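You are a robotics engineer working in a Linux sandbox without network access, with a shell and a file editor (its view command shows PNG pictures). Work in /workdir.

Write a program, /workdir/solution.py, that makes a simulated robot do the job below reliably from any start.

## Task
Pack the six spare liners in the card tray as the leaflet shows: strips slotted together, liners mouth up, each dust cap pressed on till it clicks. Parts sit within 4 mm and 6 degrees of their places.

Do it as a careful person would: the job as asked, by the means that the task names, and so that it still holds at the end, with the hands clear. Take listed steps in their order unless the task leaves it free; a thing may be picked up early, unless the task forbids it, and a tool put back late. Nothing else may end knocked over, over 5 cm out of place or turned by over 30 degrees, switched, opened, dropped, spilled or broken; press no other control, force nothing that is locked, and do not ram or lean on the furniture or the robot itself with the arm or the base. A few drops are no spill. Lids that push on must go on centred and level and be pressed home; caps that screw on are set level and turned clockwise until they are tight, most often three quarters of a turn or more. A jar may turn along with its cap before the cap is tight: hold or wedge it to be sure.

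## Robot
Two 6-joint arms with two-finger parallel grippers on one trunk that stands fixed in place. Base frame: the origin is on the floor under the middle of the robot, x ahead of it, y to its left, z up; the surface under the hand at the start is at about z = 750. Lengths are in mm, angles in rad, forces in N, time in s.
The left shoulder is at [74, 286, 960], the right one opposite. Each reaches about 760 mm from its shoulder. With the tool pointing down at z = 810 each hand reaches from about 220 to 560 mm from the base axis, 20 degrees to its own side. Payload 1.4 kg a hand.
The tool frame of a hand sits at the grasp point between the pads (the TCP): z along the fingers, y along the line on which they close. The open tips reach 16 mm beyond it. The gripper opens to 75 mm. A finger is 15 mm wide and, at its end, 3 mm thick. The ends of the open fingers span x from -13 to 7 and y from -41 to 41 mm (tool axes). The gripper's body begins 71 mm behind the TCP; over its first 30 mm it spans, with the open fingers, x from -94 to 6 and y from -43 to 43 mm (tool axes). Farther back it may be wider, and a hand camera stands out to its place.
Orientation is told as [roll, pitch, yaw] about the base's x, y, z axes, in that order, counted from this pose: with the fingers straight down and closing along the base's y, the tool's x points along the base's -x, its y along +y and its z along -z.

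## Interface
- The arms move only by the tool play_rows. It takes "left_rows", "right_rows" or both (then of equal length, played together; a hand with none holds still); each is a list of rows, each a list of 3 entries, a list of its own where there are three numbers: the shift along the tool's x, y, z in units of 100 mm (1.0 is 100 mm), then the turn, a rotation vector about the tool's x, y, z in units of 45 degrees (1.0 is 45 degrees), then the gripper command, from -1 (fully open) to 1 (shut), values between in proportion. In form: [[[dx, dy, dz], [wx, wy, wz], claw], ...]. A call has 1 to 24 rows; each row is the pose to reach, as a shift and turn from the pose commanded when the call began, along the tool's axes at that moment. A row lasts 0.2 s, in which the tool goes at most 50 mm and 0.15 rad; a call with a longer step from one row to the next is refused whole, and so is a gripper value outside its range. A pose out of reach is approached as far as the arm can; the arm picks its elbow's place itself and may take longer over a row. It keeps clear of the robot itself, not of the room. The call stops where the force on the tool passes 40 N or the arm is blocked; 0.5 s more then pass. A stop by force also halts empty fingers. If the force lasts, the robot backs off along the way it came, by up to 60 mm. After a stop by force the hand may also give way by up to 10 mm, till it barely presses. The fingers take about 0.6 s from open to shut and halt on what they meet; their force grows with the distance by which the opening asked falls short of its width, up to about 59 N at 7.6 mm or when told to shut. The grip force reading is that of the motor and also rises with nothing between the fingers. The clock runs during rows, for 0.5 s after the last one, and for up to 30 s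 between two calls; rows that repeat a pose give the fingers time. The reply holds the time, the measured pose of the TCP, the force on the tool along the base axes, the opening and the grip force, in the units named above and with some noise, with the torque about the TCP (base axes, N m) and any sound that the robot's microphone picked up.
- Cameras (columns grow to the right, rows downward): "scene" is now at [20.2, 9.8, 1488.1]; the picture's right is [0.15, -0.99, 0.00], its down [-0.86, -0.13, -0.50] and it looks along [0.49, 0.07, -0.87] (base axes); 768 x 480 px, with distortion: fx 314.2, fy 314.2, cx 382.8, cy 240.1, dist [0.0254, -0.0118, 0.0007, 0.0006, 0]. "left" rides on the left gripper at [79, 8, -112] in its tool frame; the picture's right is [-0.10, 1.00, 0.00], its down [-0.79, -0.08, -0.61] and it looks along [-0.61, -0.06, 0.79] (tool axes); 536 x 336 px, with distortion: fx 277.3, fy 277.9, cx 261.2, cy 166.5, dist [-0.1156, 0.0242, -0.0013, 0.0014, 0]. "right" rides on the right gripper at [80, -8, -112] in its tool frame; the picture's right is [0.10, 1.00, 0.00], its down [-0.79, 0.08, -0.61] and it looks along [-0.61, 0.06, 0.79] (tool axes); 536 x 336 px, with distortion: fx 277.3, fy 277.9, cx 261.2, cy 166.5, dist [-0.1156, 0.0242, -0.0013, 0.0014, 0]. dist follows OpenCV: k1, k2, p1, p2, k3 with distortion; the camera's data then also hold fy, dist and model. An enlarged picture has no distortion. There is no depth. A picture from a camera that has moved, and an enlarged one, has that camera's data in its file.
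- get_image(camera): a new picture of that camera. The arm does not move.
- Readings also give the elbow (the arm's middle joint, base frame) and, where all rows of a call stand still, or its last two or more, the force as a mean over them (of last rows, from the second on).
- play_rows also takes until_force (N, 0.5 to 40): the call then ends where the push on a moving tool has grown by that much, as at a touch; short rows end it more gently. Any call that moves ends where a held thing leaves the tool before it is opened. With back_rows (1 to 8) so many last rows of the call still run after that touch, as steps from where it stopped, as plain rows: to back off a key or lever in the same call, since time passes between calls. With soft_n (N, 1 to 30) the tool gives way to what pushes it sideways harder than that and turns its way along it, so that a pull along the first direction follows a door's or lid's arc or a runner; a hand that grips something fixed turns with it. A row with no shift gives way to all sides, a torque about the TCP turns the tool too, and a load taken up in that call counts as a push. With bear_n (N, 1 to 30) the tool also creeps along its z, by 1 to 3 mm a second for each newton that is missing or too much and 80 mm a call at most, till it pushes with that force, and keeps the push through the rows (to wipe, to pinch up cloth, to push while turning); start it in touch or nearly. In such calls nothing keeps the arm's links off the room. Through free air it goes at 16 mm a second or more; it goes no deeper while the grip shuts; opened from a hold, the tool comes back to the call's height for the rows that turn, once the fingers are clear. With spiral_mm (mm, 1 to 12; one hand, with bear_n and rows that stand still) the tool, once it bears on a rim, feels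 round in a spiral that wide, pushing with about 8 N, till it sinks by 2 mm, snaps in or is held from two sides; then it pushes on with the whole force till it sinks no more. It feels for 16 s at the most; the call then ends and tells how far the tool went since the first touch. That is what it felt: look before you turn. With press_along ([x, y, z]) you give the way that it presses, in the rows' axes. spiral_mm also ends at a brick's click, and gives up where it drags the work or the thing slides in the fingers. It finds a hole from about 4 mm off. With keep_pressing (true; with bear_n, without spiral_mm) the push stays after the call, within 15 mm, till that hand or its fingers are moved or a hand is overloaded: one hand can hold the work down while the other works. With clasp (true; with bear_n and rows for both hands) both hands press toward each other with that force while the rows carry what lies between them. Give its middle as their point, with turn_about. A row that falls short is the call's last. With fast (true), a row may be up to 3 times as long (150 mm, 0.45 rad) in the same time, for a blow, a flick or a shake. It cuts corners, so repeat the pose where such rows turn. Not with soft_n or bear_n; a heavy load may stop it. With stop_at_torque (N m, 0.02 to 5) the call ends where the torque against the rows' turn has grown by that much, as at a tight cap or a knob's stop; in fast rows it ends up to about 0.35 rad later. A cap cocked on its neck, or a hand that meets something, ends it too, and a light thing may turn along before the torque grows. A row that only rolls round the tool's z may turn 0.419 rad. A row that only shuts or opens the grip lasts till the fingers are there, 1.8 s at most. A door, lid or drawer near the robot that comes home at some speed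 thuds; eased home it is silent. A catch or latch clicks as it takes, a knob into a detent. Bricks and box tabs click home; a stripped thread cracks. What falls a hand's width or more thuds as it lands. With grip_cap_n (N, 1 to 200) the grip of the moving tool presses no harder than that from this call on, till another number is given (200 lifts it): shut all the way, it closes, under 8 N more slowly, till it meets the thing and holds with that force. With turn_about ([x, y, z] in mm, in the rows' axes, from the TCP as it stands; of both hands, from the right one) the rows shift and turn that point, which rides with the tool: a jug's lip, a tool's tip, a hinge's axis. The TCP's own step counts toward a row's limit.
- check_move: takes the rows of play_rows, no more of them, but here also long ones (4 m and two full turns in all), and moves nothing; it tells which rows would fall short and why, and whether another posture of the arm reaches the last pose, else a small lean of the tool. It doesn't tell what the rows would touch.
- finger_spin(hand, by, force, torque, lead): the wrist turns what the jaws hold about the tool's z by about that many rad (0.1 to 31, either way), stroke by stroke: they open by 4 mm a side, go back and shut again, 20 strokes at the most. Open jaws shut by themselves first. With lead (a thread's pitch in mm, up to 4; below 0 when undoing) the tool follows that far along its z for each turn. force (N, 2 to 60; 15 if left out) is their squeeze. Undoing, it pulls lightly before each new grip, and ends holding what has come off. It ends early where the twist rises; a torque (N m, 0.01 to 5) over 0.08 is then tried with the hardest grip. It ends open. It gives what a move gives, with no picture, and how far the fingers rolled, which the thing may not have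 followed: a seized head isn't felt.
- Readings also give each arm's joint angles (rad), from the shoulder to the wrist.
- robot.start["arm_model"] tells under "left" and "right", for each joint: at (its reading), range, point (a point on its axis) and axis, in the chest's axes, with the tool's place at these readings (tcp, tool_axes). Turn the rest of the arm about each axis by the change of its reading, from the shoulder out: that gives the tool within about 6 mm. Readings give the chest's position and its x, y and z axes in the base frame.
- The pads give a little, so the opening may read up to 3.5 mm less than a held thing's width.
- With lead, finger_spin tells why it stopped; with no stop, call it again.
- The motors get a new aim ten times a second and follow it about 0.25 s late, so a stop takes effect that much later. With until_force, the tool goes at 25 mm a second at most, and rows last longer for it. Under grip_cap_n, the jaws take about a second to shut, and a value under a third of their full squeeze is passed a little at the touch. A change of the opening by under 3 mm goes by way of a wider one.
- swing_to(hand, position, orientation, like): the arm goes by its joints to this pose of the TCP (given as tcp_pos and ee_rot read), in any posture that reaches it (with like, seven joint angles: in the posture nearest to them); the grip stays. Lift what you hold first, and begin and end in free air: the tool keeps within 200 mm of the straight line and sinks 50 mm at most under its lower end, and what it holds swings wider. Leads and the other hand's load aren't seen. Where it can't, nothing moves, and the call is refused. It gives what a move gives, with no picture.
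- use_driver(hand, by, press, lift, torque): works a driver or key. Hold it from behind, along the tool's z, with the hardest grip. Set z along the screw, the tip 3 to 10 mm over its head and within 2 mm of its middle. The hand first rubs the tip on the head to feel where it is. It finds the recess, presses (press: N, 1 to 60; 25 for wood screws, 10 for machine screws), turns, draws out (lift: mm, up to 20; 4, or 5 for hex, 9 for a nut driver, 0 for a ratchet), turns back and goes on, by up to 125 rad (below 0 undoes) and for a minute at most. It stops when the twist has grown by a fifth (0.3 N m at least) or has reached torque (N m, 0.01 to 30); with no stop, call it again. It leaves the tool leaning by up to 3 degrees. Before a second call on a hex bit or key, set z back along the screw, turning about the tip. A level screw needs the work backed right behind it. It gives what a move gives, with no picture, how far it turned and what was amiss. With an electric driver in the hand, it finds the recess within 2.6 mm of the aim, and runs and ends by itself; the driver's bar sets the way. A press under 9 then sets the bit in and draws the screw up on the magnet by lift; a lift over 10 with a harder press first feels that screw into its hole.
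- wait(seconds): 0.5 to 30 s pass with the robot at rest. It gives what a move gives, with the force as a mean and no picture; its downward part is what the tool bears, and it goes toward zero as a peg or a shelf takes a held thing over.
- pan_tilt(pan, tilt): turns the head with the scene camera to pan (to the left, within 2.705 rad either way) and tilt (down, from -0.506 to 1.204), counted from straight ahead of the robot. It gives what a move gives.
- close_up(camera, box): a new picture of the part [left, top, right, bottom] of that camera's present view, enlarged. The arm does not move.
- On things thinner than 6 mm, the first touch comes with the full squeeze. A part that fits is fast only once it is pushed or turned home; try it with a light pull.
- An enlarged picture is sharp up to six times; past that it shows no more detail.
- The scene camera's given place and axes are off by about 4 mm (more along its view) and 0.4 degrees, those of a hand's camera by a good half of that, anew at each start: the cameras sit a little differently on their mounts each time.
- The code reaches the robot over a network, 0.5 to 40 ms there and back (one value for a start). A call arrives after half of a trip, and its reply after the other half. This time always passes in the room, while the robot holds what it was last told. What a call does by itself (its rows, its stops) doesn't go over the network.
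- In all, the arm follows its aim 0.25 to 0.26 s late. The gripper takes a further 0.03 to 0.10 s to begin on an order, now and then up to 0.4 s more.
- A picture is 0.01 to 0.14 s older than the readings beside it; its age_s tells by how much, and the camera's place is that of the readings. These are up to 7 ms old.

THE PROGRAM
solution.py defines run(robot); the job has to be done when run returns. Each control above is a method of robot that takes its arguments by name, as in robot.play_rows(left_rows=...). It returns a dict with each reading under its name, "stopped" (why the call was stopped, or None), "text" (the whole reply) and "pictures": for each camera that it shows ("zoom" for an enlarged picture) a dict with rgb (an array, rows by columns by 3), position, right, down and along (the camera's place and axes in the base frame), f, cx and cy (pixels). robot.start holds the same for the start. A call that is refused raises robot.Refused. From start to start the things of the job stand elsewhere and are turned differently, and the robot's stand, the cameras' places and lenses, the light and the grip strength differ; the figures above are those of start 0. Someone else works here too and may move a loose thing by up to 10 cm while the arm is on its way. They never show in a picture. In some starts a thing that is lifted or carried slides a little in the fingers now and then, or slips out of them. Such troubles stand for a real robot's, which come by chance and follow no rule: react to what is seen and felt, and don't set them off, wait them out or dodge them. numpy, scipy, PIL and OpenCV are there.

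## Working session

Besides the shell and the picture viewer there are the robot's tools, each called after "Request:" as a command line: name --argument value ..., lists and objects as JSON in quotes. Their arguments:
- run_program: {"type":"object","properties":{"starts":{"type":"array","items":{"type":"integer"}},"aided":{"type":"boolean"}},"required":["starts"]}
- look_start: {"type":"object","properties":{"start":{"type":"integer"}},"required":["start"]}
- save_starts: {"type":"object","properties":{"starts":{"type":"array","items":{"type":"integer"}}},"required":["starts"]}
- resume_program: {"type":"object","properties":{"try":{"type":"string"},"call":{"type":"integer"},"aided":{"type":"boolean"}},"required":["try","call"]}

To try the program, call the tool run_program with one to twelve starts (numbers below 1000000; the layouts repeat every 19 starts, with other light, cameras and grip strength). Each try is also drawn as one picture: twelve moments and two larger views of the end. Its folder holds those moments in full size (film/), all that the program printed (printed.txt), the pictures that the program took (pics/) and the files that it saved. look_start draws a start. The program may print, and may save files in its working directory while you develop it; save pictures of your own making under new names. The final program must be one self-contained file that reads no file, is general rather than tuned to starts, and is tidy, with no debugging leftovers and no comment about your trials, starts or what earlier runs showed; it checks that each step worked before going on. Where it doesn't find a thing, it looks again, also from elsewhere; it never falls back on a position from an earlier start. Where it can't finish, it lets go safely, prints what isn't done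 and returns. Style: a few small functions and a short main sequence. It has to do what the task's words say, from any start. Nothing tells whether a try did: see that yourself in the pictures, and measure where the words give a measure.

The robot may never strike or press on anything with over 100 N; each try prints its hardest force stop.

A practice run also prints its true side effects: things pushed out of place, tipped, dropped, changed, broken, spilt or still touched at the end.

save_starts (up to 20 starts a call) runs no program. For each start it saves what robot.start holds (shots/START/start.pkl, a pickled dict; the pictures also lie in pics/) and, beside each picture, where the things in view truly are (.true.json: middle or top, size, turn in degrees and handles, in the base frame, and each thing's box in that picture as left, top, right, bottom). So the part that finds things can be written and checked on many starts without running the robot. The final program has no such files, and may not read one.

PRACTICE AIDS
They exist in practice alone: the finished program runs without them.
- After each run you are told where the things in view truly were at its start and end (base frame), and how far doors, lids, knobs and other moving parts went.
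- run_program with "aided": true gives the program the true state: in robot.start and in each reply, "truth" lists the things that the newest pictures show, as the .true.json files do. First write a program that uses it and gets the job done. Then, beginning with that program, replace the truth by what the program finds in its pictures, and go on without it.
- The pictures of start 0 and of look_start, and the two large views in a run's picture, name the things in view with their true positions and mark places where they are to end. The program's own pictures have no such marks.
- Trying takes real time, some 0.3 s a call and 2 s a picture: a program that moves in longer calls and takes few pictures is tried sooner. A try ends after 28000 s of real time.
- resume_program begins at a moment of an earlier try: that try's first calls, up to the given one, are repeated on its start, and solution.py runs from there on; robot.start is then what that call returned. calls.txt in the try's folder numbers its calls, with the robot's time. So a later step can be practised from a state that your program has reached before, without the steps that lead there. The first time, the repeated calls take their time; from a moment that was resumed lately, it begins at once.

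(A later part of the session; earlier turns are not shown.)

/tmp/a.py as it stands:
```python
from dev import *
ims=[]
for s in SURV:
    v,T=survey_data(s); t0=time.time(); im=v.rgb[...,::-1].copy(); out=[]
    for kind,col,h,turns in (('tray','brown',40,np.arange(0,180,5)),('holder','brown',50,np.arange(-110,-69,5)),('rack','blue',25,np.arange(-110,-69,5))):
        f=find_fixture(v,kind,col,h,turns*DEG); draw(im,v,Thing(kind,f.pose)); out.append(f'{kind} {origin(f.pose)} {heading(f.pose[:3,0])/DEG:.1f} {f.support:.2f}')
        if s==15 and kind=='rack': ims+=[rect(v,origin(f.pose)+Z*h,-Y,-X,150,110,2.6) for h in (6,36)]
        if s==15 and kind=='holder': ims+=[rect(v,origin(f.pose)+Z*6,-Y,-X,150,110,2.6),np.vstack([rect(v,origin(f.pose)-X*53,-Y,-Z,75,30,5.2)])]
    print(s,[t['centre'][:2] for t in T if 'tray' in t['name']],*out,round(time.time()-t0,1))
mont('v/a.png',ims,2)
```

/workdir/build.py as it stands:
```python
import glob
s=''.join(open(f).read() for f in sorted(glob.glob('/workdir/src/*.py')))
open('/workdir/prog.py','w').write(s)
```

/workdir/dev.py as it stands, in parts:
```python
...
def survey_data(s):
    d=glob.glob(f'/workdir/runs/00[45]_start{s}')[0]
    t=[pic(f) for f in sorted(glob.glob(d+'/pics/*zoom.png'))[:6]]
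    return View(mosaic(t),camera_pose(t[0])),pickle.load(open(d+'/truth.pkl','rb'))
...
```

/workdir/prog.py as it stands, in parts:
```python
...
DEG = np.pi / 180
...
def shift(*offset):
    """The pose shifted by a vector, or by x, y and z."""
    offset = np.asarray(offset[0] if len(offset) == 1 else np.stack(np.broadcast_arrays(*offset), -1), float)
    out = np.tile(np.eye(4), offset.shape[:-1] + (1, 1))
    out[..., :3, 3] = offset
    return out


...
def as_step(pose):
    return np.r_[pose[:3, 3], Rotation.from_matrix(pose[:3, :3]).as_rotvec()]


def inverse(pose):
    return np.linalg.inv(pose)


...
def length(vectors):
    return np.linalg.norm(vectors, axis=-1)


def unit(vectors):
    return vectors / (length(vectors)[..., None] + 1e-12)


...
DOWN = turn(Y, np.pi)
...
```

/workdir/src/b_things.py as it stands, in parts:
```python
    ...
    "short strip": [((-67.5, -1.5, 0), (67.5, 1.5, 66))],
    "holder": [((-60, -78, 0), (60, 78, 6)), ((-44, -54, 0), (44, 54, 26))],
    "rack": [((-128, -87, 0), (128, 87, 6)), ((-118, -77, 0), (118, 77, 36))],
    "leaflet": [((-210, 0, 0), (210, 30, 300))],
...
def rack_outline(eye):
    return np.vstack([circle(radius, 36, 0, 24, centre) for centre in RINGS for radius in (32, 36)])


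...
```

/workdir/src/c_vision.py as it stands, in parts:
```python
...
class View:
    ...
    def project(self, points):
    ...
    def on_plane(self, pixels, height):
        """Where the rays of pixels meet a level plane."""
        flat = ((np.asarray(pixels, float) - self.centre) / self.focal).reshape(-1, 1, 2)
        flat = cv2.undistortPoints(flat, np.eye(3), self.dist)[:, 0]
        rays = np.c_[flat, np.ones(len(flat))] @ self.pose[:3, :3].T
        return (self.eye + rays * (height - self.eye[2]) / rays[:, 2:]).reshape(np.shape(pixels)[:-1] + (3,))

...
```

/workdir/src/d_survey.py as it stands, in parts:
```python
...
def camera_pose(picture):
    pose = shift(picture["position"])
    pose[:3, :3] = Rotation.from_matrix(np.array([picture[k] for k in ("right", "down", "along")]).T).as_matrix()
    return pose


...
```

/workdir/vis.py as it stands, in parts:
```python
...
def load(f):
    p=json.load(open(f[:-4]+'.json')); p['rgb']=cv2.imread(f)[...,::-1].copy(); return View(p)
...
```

```bash
cd /workdir && python3 build.py && sed -i '1i import sys; sys.path.insert(0,"/workdir")' /tmp/a.py && python3 /tmp/a.py; python3 -c "
import pickle
for t in pickle.load(open('runs/005_start15/truth.pkl','rb')): print(t)"
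```

```text
2 [[544.0, 88.0]] tray [548.3  96.4 747.3] 80.9 0.96 holder [ 569.9 -161.8  749. ] -89.6 0.98 rack [524.9 399.1 747.4] -89.4 0.59 5.0
4 [[511.0, 54.0]] tray [518.9  56.4 757. ] 7.2 0.85 holder [ 622.6 -117.5  758.3] -90.1 1.00 rack [584.1 445.9 753.6] -89.6 0.65 8.3
5 [[457.0, 80.0]] tray [459.6  81.4 745.8] 79.0 0.99 holder [ 514.1 -218.8  747.4] -90.4 0.95 rack [478.9 339.4 747.2] -90.5 0.64 4.5
7 [[445.0, 60.0]] tray [448.6  67.5 756.9] 90.1 0.93 holder [ 518.3 -212.3  757.4] -90.0 0.95 rack [478.2 350.1 755.6] -89.6 0.59 4.5
9 [[371.0, 138.0]] tray [377.2 136.6 749.8] 89.5 0.92 holder [ 468.4 -171.7  751.4] -90.3 0.99 rack [431.2 390.  749.3] -90.2 0.57 5.0
10 [[383.0, 145.0]] tray [385.6 145.4 744.8] 1.7 0.87 holder [ 517.8 -119.2  745.1] -90.0 1.00 rack [475.2 439.9 746.5] -89.9 0.56 3.7
11 [[477.0, 127.0]] tray [475.2 130.7 749.9] 177.1 0.97 holder [ 508.4 -166.6  748.9] -90.9 0.99 rack [479.2 394.5 749.4] -91.4 0.56 4.6
12 [[479.0, 26.0]] tray [470.8  28.8 746.5] 82.0 0.98 holder [ 556.7 -266.2  749.8] -89.8 0.95 rack [516.7 291.9 744.5] -89.8 0.61 6.1
14 [[453.0, 74.0]] tray [454.2  74.3 755.1] 6.7 0.85 holder [ 566.  -119.1  756.8] -89.9 0.99 rack [524.6 443.3 750.6] -89.6 0.65 7.2
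15 [[445.0, 110.0]] tray [455.1 105.  749.1] 89.6 0.98 holder [ 521.2 -175.3  753.1] -90.4 0.98 rack [485.8 386.7 746.6] -90.1 0.60 4.8
17 [[493.0, 74.0]] tray [492.6  73.5 753.2] 164.4 0.96 holder [ 511.2 -221.   754.8] -90.5 0.96 rack [477.5 338.6 751.9] -90.4 0.58 4.5
18 [[516.0, 82.0]] tray [517.2  80.  744.7] 44.5 1.00 holder [ 563.  -221.8  746.7] -90.3 0.98 rack [525.7 335.9 747.2] -90.3 0.64 6.9
{'name': 'brown card tray', 'centre': [445.0, 110.0, 777.0], 'size': [208.0, 143.0, 54.0], 'yaw': -90.0, 'tilt': 0, 'foot_top_z': [750.0, 804.0]}
{'name': 'long card strip', 'centre': [560.0, -170.0, 789.0], 'size': [200.0, 3.0, 66.0], 'yaw': -90.0, 'tilt': 0, 'foot_top_z': [756.0, 822.0]}
{'name': 'short card strip', 'centre': [470.0, -170.0, 789.0], 'size': [135.0, 3.0, 66.0], 'yaw': -90.0, 'tilt': 0, 'foot_top_z': [756.0, 822.0]}
{'name': 'short card strip', 'centre': [515.0, -170.0, 789.0], 'size': [135.0, 3.0, 66.0], 'yaw': -90.0, 'tilt': 0, 'foot_top_z': [756.0, 822.0]}
{'name': 'spare glass liner', 'centre': [441.0, 617.0, 812.0], 'size': [57.0, 57.0, 125.0], 'yaw': 8.0, 'tilt': 0, 'foot_top_z': [750.0, 875.0]}
{'name': 'spare glass liner', 'centre': [608.0, 251.0, 812.0], 'size': [57.0, 57.0, 125.0], 'yaw': 74.0, 'tilt': 0, 'foot_top_z': [750.0, 875.0]}
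{'name': 'spare glass liner', 'centre': [301.0, 268.0, 779.0], 'size': [57.0, 57.0, 125.0], 'yaw': 90.0, 'tilt': 90, 'foot_top_z': [743.0, 814.0]}
{'name': 'spare glass liner', 'centre': [677.0, 507.0, 812.0], 'size': [57.0, 57.0, 125.0], 'yaw': 17.0, 'tilt': 0, 'foot_top_z': [750.0, 875.0]}
{'name': 'spare glass liner', 'centre': [320.0, 406.0, 812.0], 'size': [57.0, 57.0, 125.0], 'yaw': -85.0, 'tilt': 0, 'foot_top_z': [750.0, 875.0]}
{'name': 'spare glass liner', 'centre': [698.0, 392.0, 812.0], 'size': [57.0, 57.0, 125.0], 'yaw': -107.0, 'tilt': 0, 'foot_top_z': [750.0, 875.0]}
{'name': 'yellow dust cap', 'centre': [421.0, -64.0, 758.0], 'size': [40.0, 39.0, 15.0], 'yaw': -119.0, 'tilt': 0, 'foot_top_z': [750.0, 765.0]}
{'name': 'yellow dust cap', 'centre': [319.0, -181.0, 758.0], 'size': [40.0, 39.0, 15.0], 'yaw': 160.0, 'tilt': 0, 'foot_top_z': [750.0, 765.0]}
{'name': 'yellow dust cap', 'centre': [315.0, -30.0, 758.0], 'size': [40.0, 39.0, 15.0], 'yaw': 71.0, 'tilt': 0, 'foot_top_z': [750.0, 765.0]}
{'name': 'yellow dust cap', 'centre': [357.0, -294.0, 758.0], 'size': [40.0, 39.0, 15.0], 'yaw': -3.0, 'tilt': 0, 'foot_top_z': [750.0, 765.0]}
{'name': 'yellow dust cap', 'centre': [573.0, 19.0, 758.0], 'size': [40.0, 39.0, 15.0], 'yaw': 57.0, 'tilt': 0, 'foot_top_z': [750.0, 765.0]}
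{'name': 'yellow dust cap', 'centre': [271.0, 158.0, 758.0], 'size': [40.0, 39.0, 15.0], 'yaw': 105.0, 'tilt': 0, 'foot_top_z': [750.0, 765.0]}
```

View /workdir/start0/pics/000_scene.png

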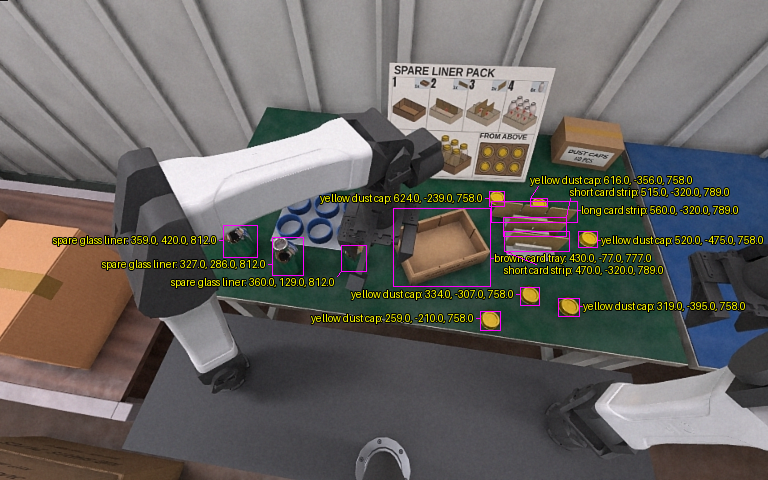

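View /workdir/v/a.png

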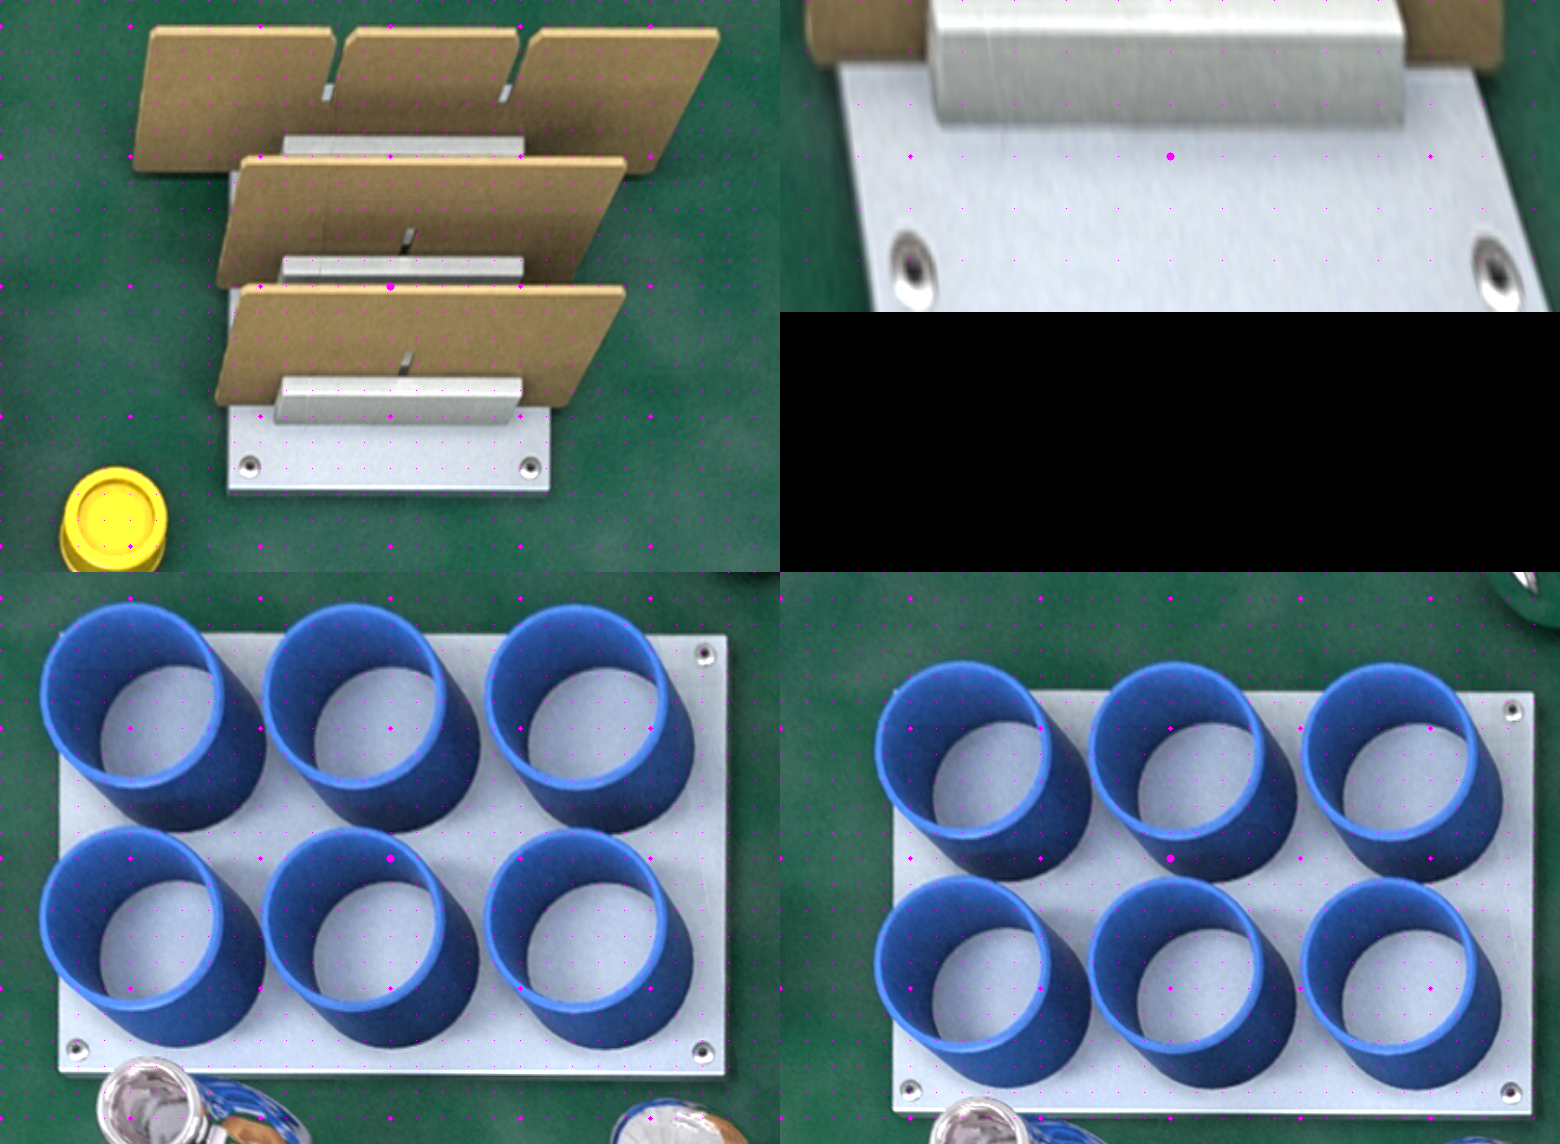

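```bash
cd /workdir && sed -i 's/circle(radius, 36, 0, 24, centre) for centre in RINGS for radius in (32, 36)/circle(radius, 32, 0, 24, centre) for centre in RINGS for radius in (31, 34)/; s/"holder": \[((-60, -78, 0), (60, 78, 6)), ((-44, -54, 0), (44, 54, 26))\]/"holder": [((-62, -79, 0), (62, 79, 6)), ((-45, -53, 0), (45, 53, 24))]/; s/"rack": \[((-128, -87, 0), (128, 87, 6)), ((-118, -77, 0), (118, 77, 36))\]/"rack": [((-128, -85, 0), (128, 85, 6)), ((-116, -75, 0), (116, 75, 32))]/' src/b_things.py && python3 build.py && cat > t.py <<'E'
from dev import *
v,T=survey_data(10); print(v.rgb.shape,v.focal,v.eye); cv2.imwrite('v/a.png',v.rgb[...,::-1])
E
python3 t.py
```

```text
(848, 2051, 3) [1474.3 1474.3] [  27.4    0.  1495.4]
```

View /workdir/v/a.png

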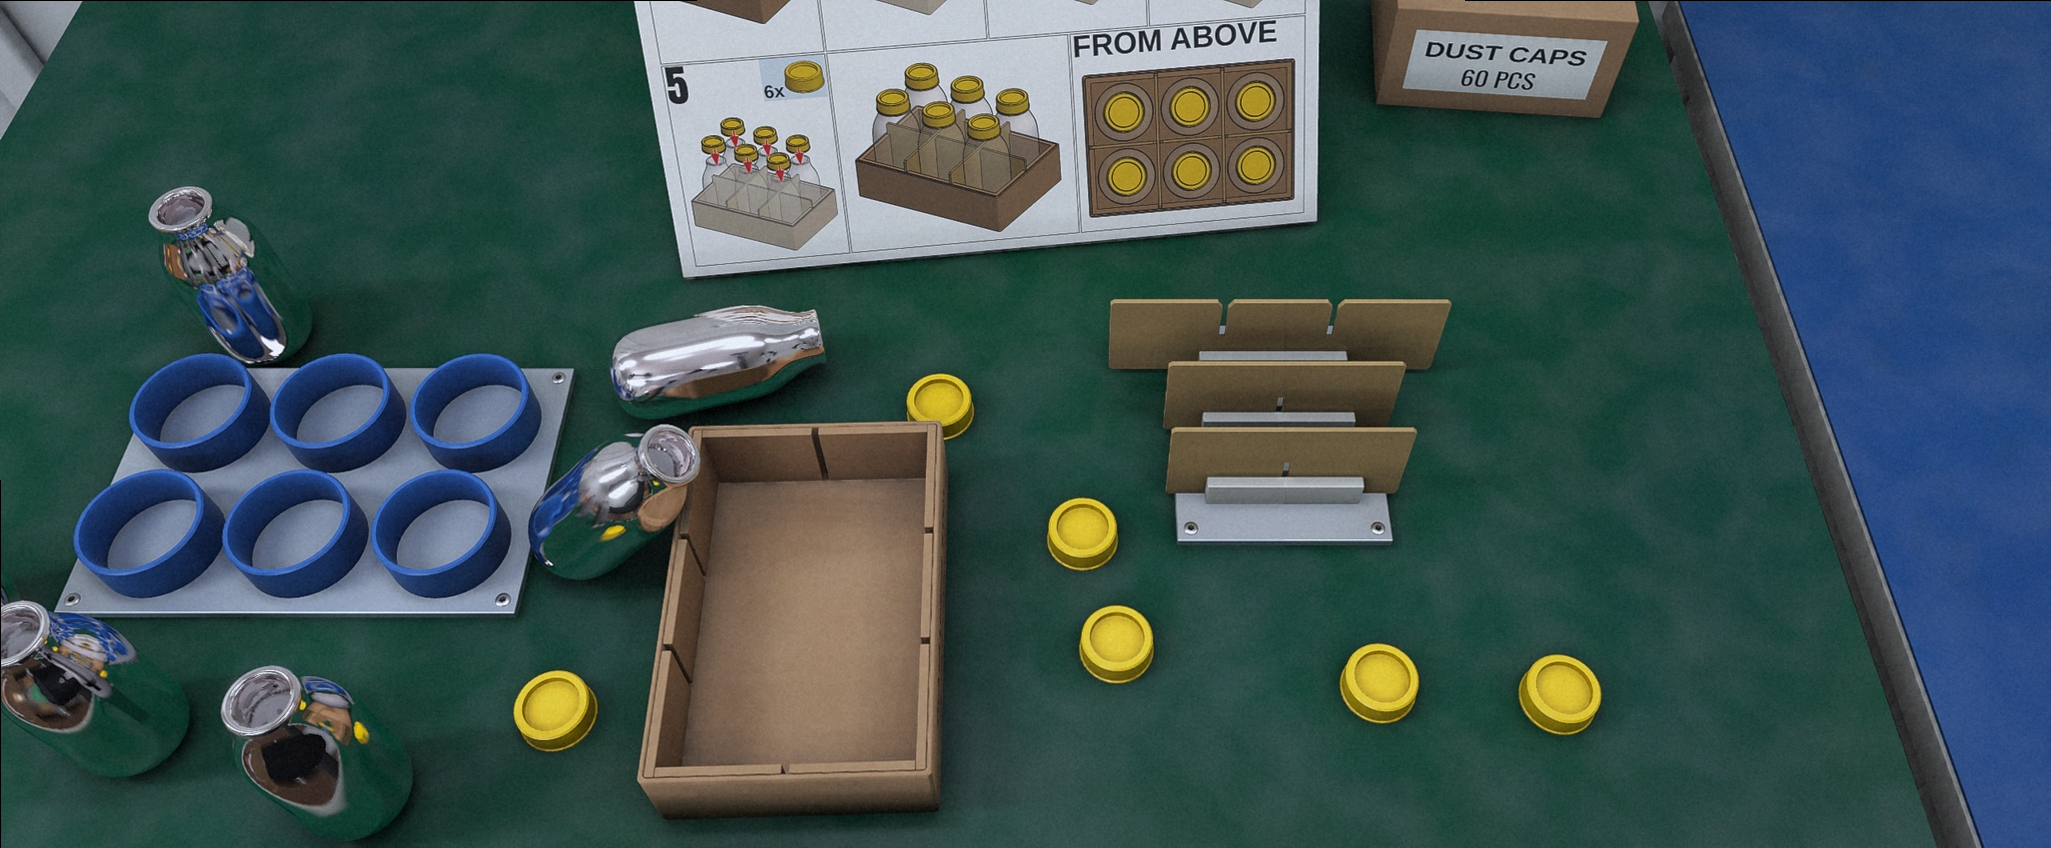

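```bash
cd /workdir && cat > t.py <<'E'
from dev import *
v,T=survey_data(10)
a,b=v.on_plane([[685,277],[1317,221]],747); print(a,b,length(a-b))
ex=unit(b-a); back=np.cross(Z,ex)
for p,u in ((a,634),(b,1319)):
    for lean in (0,5,10,15,20,25,30):
        P=p+np.linspace(0,300,301)[:,None]*(Z*np.cos(lean*DEG)+back*np.sin(lean*DEG)); U=v.project(P); i=np.abs(U[:,1]).argmin(); print(lean,i,round(U[i,0]-u,1),end=' | ')
    print()
d=pickle.load(open('runs/006_start3/data.pkl','rb')); r=d['obs'][0]['r']; print({k:x for k,x in r.items() if k not in('pictures','truth')})
print({k:x for k,x in d['obs'][0]['zoom'].items() if k!='rgb'});print({k:x for k,x in d['obs'][0]['pic'].items() if k!='rgb'})
for s in range(19):
    S=pickle.load(open(f'shots/{s}/start.pkl','rb')); print(s,S['left_tcp_pos'],S['right_tcp_pos'],end=' ')
E
python3 t.py
```

```text
[637.9 256.1 747. ] [ 686.5 -161.7  747. ] 420.63896828276245
0 230 -43.2 | 5 215 -32.8 | 10 204 -24.4 | 15 195 -17.0 | 20 188 -10.3 | 25 182 -4.1 | 30 179 1.2 | 
0 189 42.0 | 5 177 32.6 | 10 167 24.5 | 15 160 17.5 | 20 154 11.3 | 25 150 5.6 | 30 147 0.3 | 
{'stopped': None, 'text': 'time: 8.8\nleft_tcp_pos: [409.6, 120.5, 948.0]\nleft_ee_rot: [0.342, -0.33, -1.832]\nleft_force: [0.0, 0.4, 0.9]\nleft_mean force: [0.19, -0.35, 0.9]\nleft_ft_torque: [0.02, 0.01, 0.05]\nleft_gripper_width: 74.9\nleft_finger_force: 0.0\nleft_joint angles: [0.483, 0.145, 0.0, 1.838, 0.742, 1.346, -1.244]\nleft_elbow: [110.8, 272.9, 1221.0]\nright_tcp_pos: [99.2, -601.1, 1048.8]\nright_ee_rot: [-0.003, -0.49, -1.407]\nright_force: [0.9, -1.5, 0.9]\nright_mean force: [0.36, -1.24, 0.79]\nright_ft_torque: [-0.04, 0.0, -0.04]\nright_gripper_width: 74.9\nright_finger_force: 0.1\nright_joint angles: [-1.445, -0.136, 0.0, 1.707, 1.08, 1.557, -0.033]\nright_elbow: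 [57.9, -284.0, 1222.0]\nchest position: [-0.1, -0.1, 959.9]\nchest axes: [[1.0, 0.0, 0.0], [0.0, 1.0, 0.0], [0.0, 0.0, 1.0]]\nhead pan, tilt: [0.002, 0.951]', 'time': 8.8, 'left_tcp_pos': [409.6, 120.5, 948.0], 'left_ee_rot': [0.342, -0.33, -1.832], 'left_force': [0.0, 0.4, 0.9], 'left_mean force': [0.19, -0.35, 0.9], 'left_ft_torque': [0.02, 0.01, 0.05], 'left_gripper_width': 74.9, 'left_finger_force': 0.0, 'left_joint angles': [0.483, 0.145, 0.0, 1.838, 0.742, 1.346, -1.244], 'left_elbow': [110.8, 272.9, 1221.0], 'right_tcp_pos': [99.2, -601.1, 1048.8], 'right_ee_rot': [-0.003, -0.49, -1.407], 'right_force': [0.9, -1.5, 0.9], 'right_mean force': [0.36, -1.24, 0.79], 'right_ft_torque': [-0.04, 0.0, -0.04], 'right_gripper_width': 74.9, 'right_finger_force': 0.1, 'right_joint angles': [-1.445, -0.136, 0.0, 1.707, 1.08, 1.557, -0.033], 'right_elbow': [57.9, -284.0, 1222.0], 'chest position': [-0.1, -0.1, 959.9], 'chest axes': [[1.0, 0.0, 0.0], [0.0, 1.0, 0.0], [0.0, 0.0, 1.0]], 'head pan, tilt': [0.002, 0.951]}Traceback (most recent call last):
  File "/workdir/t.py", line 10, in <module>
    print({k:x for k,x in d['obs'][0]['zoom'].items() if k!='rgb'});print({k:x for k,x in d['obs'][0]['pic'].items() if k!='rgb'})
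                          ^^^^^^^^^^^^^^^^^^^^^^^^^
AttributeError: 'NoneType' object has no attribute 'items'
```

```bash
cd /workdir && cat > t.py <<'E'
from dev import *
d=pickle.load(open('runs/006_start3/data.pkl','rb')); o=[o for o in d['obs'] if o['zoom']][0]
print({k:x for k,x in o['zoom'].items() if k!='rgb'},o['zoom']['rgb'].shape);print({k:x for k,x in o['pic'].items() if k!='rgb'})
M=[]
for o in d['obs']:
    s=o['side'];r=o['r']; T=shift(r[s+'_tcp_pos']); T[:3,:3]=Rotation.from_euler('xyz',r[s+'_ee_rot']).as_matrix(); T=T@DOWN
    if s=='left': M.append(as_step(inverse(T)@camera_pose(o['pic']))/[1,1,1,DEG,DEG,DEG])
print(np.mean(M,0),np.std(M,0).round(3).tolist())
print([(int(S['left_tcp_pos'][0]),int(S['left_tcp_pos'][1]),int(S['right_tcp_pos'][0]),int(S['right_tcp_pos'][1]),int(S['right_tcp_pos'][2])) for S in (pickle.load(open(f'shots/{s}/start.pkl','rb')) for s in range(19))])
E
python3 t.py
```

```text
{'position': array([  27.4,    0.1, 1495.2]), 'right': array([ 0., -1.,  0.]), 'down': array([-0.8, -0. , -0.6]), 'along': array([ 0.6,  0. , -0.8]), 'f': 1010.3, 'cx': 341.3, 'cy': 184.1, 'age_s': 0.026} (480, 768, 3)
{'position': array([ 280. ,   19. , 1023.6]), 'right': array([0.7, 0.6, 0.5]), 'down': array([ 0.3, -0.8,  0.6]), 'along': array([ 0.7, -0.2, -0.7]), 'f': 277.3, 'cx': 261.2, 'cy': 166.5, 'fy': 277.9, 'dist': array([-0.1,  0. , -0. ,  0. ,  0. ]), 'model': 'radial', 'age_s': 0.021}
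[  78.9    7.6 -111.3  -28.4  -31.4   91.8] [0.3, 0.7, 0.215, 0.037, 0.045, 0.024]
[(267, 61, 232, -497, 981), (299, 145, 260, -82, 1018), (302, 141, 273, -450, 979), (262, 73, 299, -144, 980), (255, 472, 301, -140, 981), (312, 126, 252, -479, 980), (262, 76, 242, -484, 1006), (264, 70, 297, -153, 1029), (274, 447, 338, -205, 982), (337, 207, 268, -41, 982), (267, 200, 272, -38, 982), (277, 182, 295, -410, 979), (278, 438, 322, -227, 1013), (261, 76, 298, -148, 982), (291, 168, 278, -436, 978), (323, 231, 296, -404, 979), (275, 12, 335, -329, 981), (315, 242, 264, -72, 982), (340, 199, 284, -429, 978)]
```

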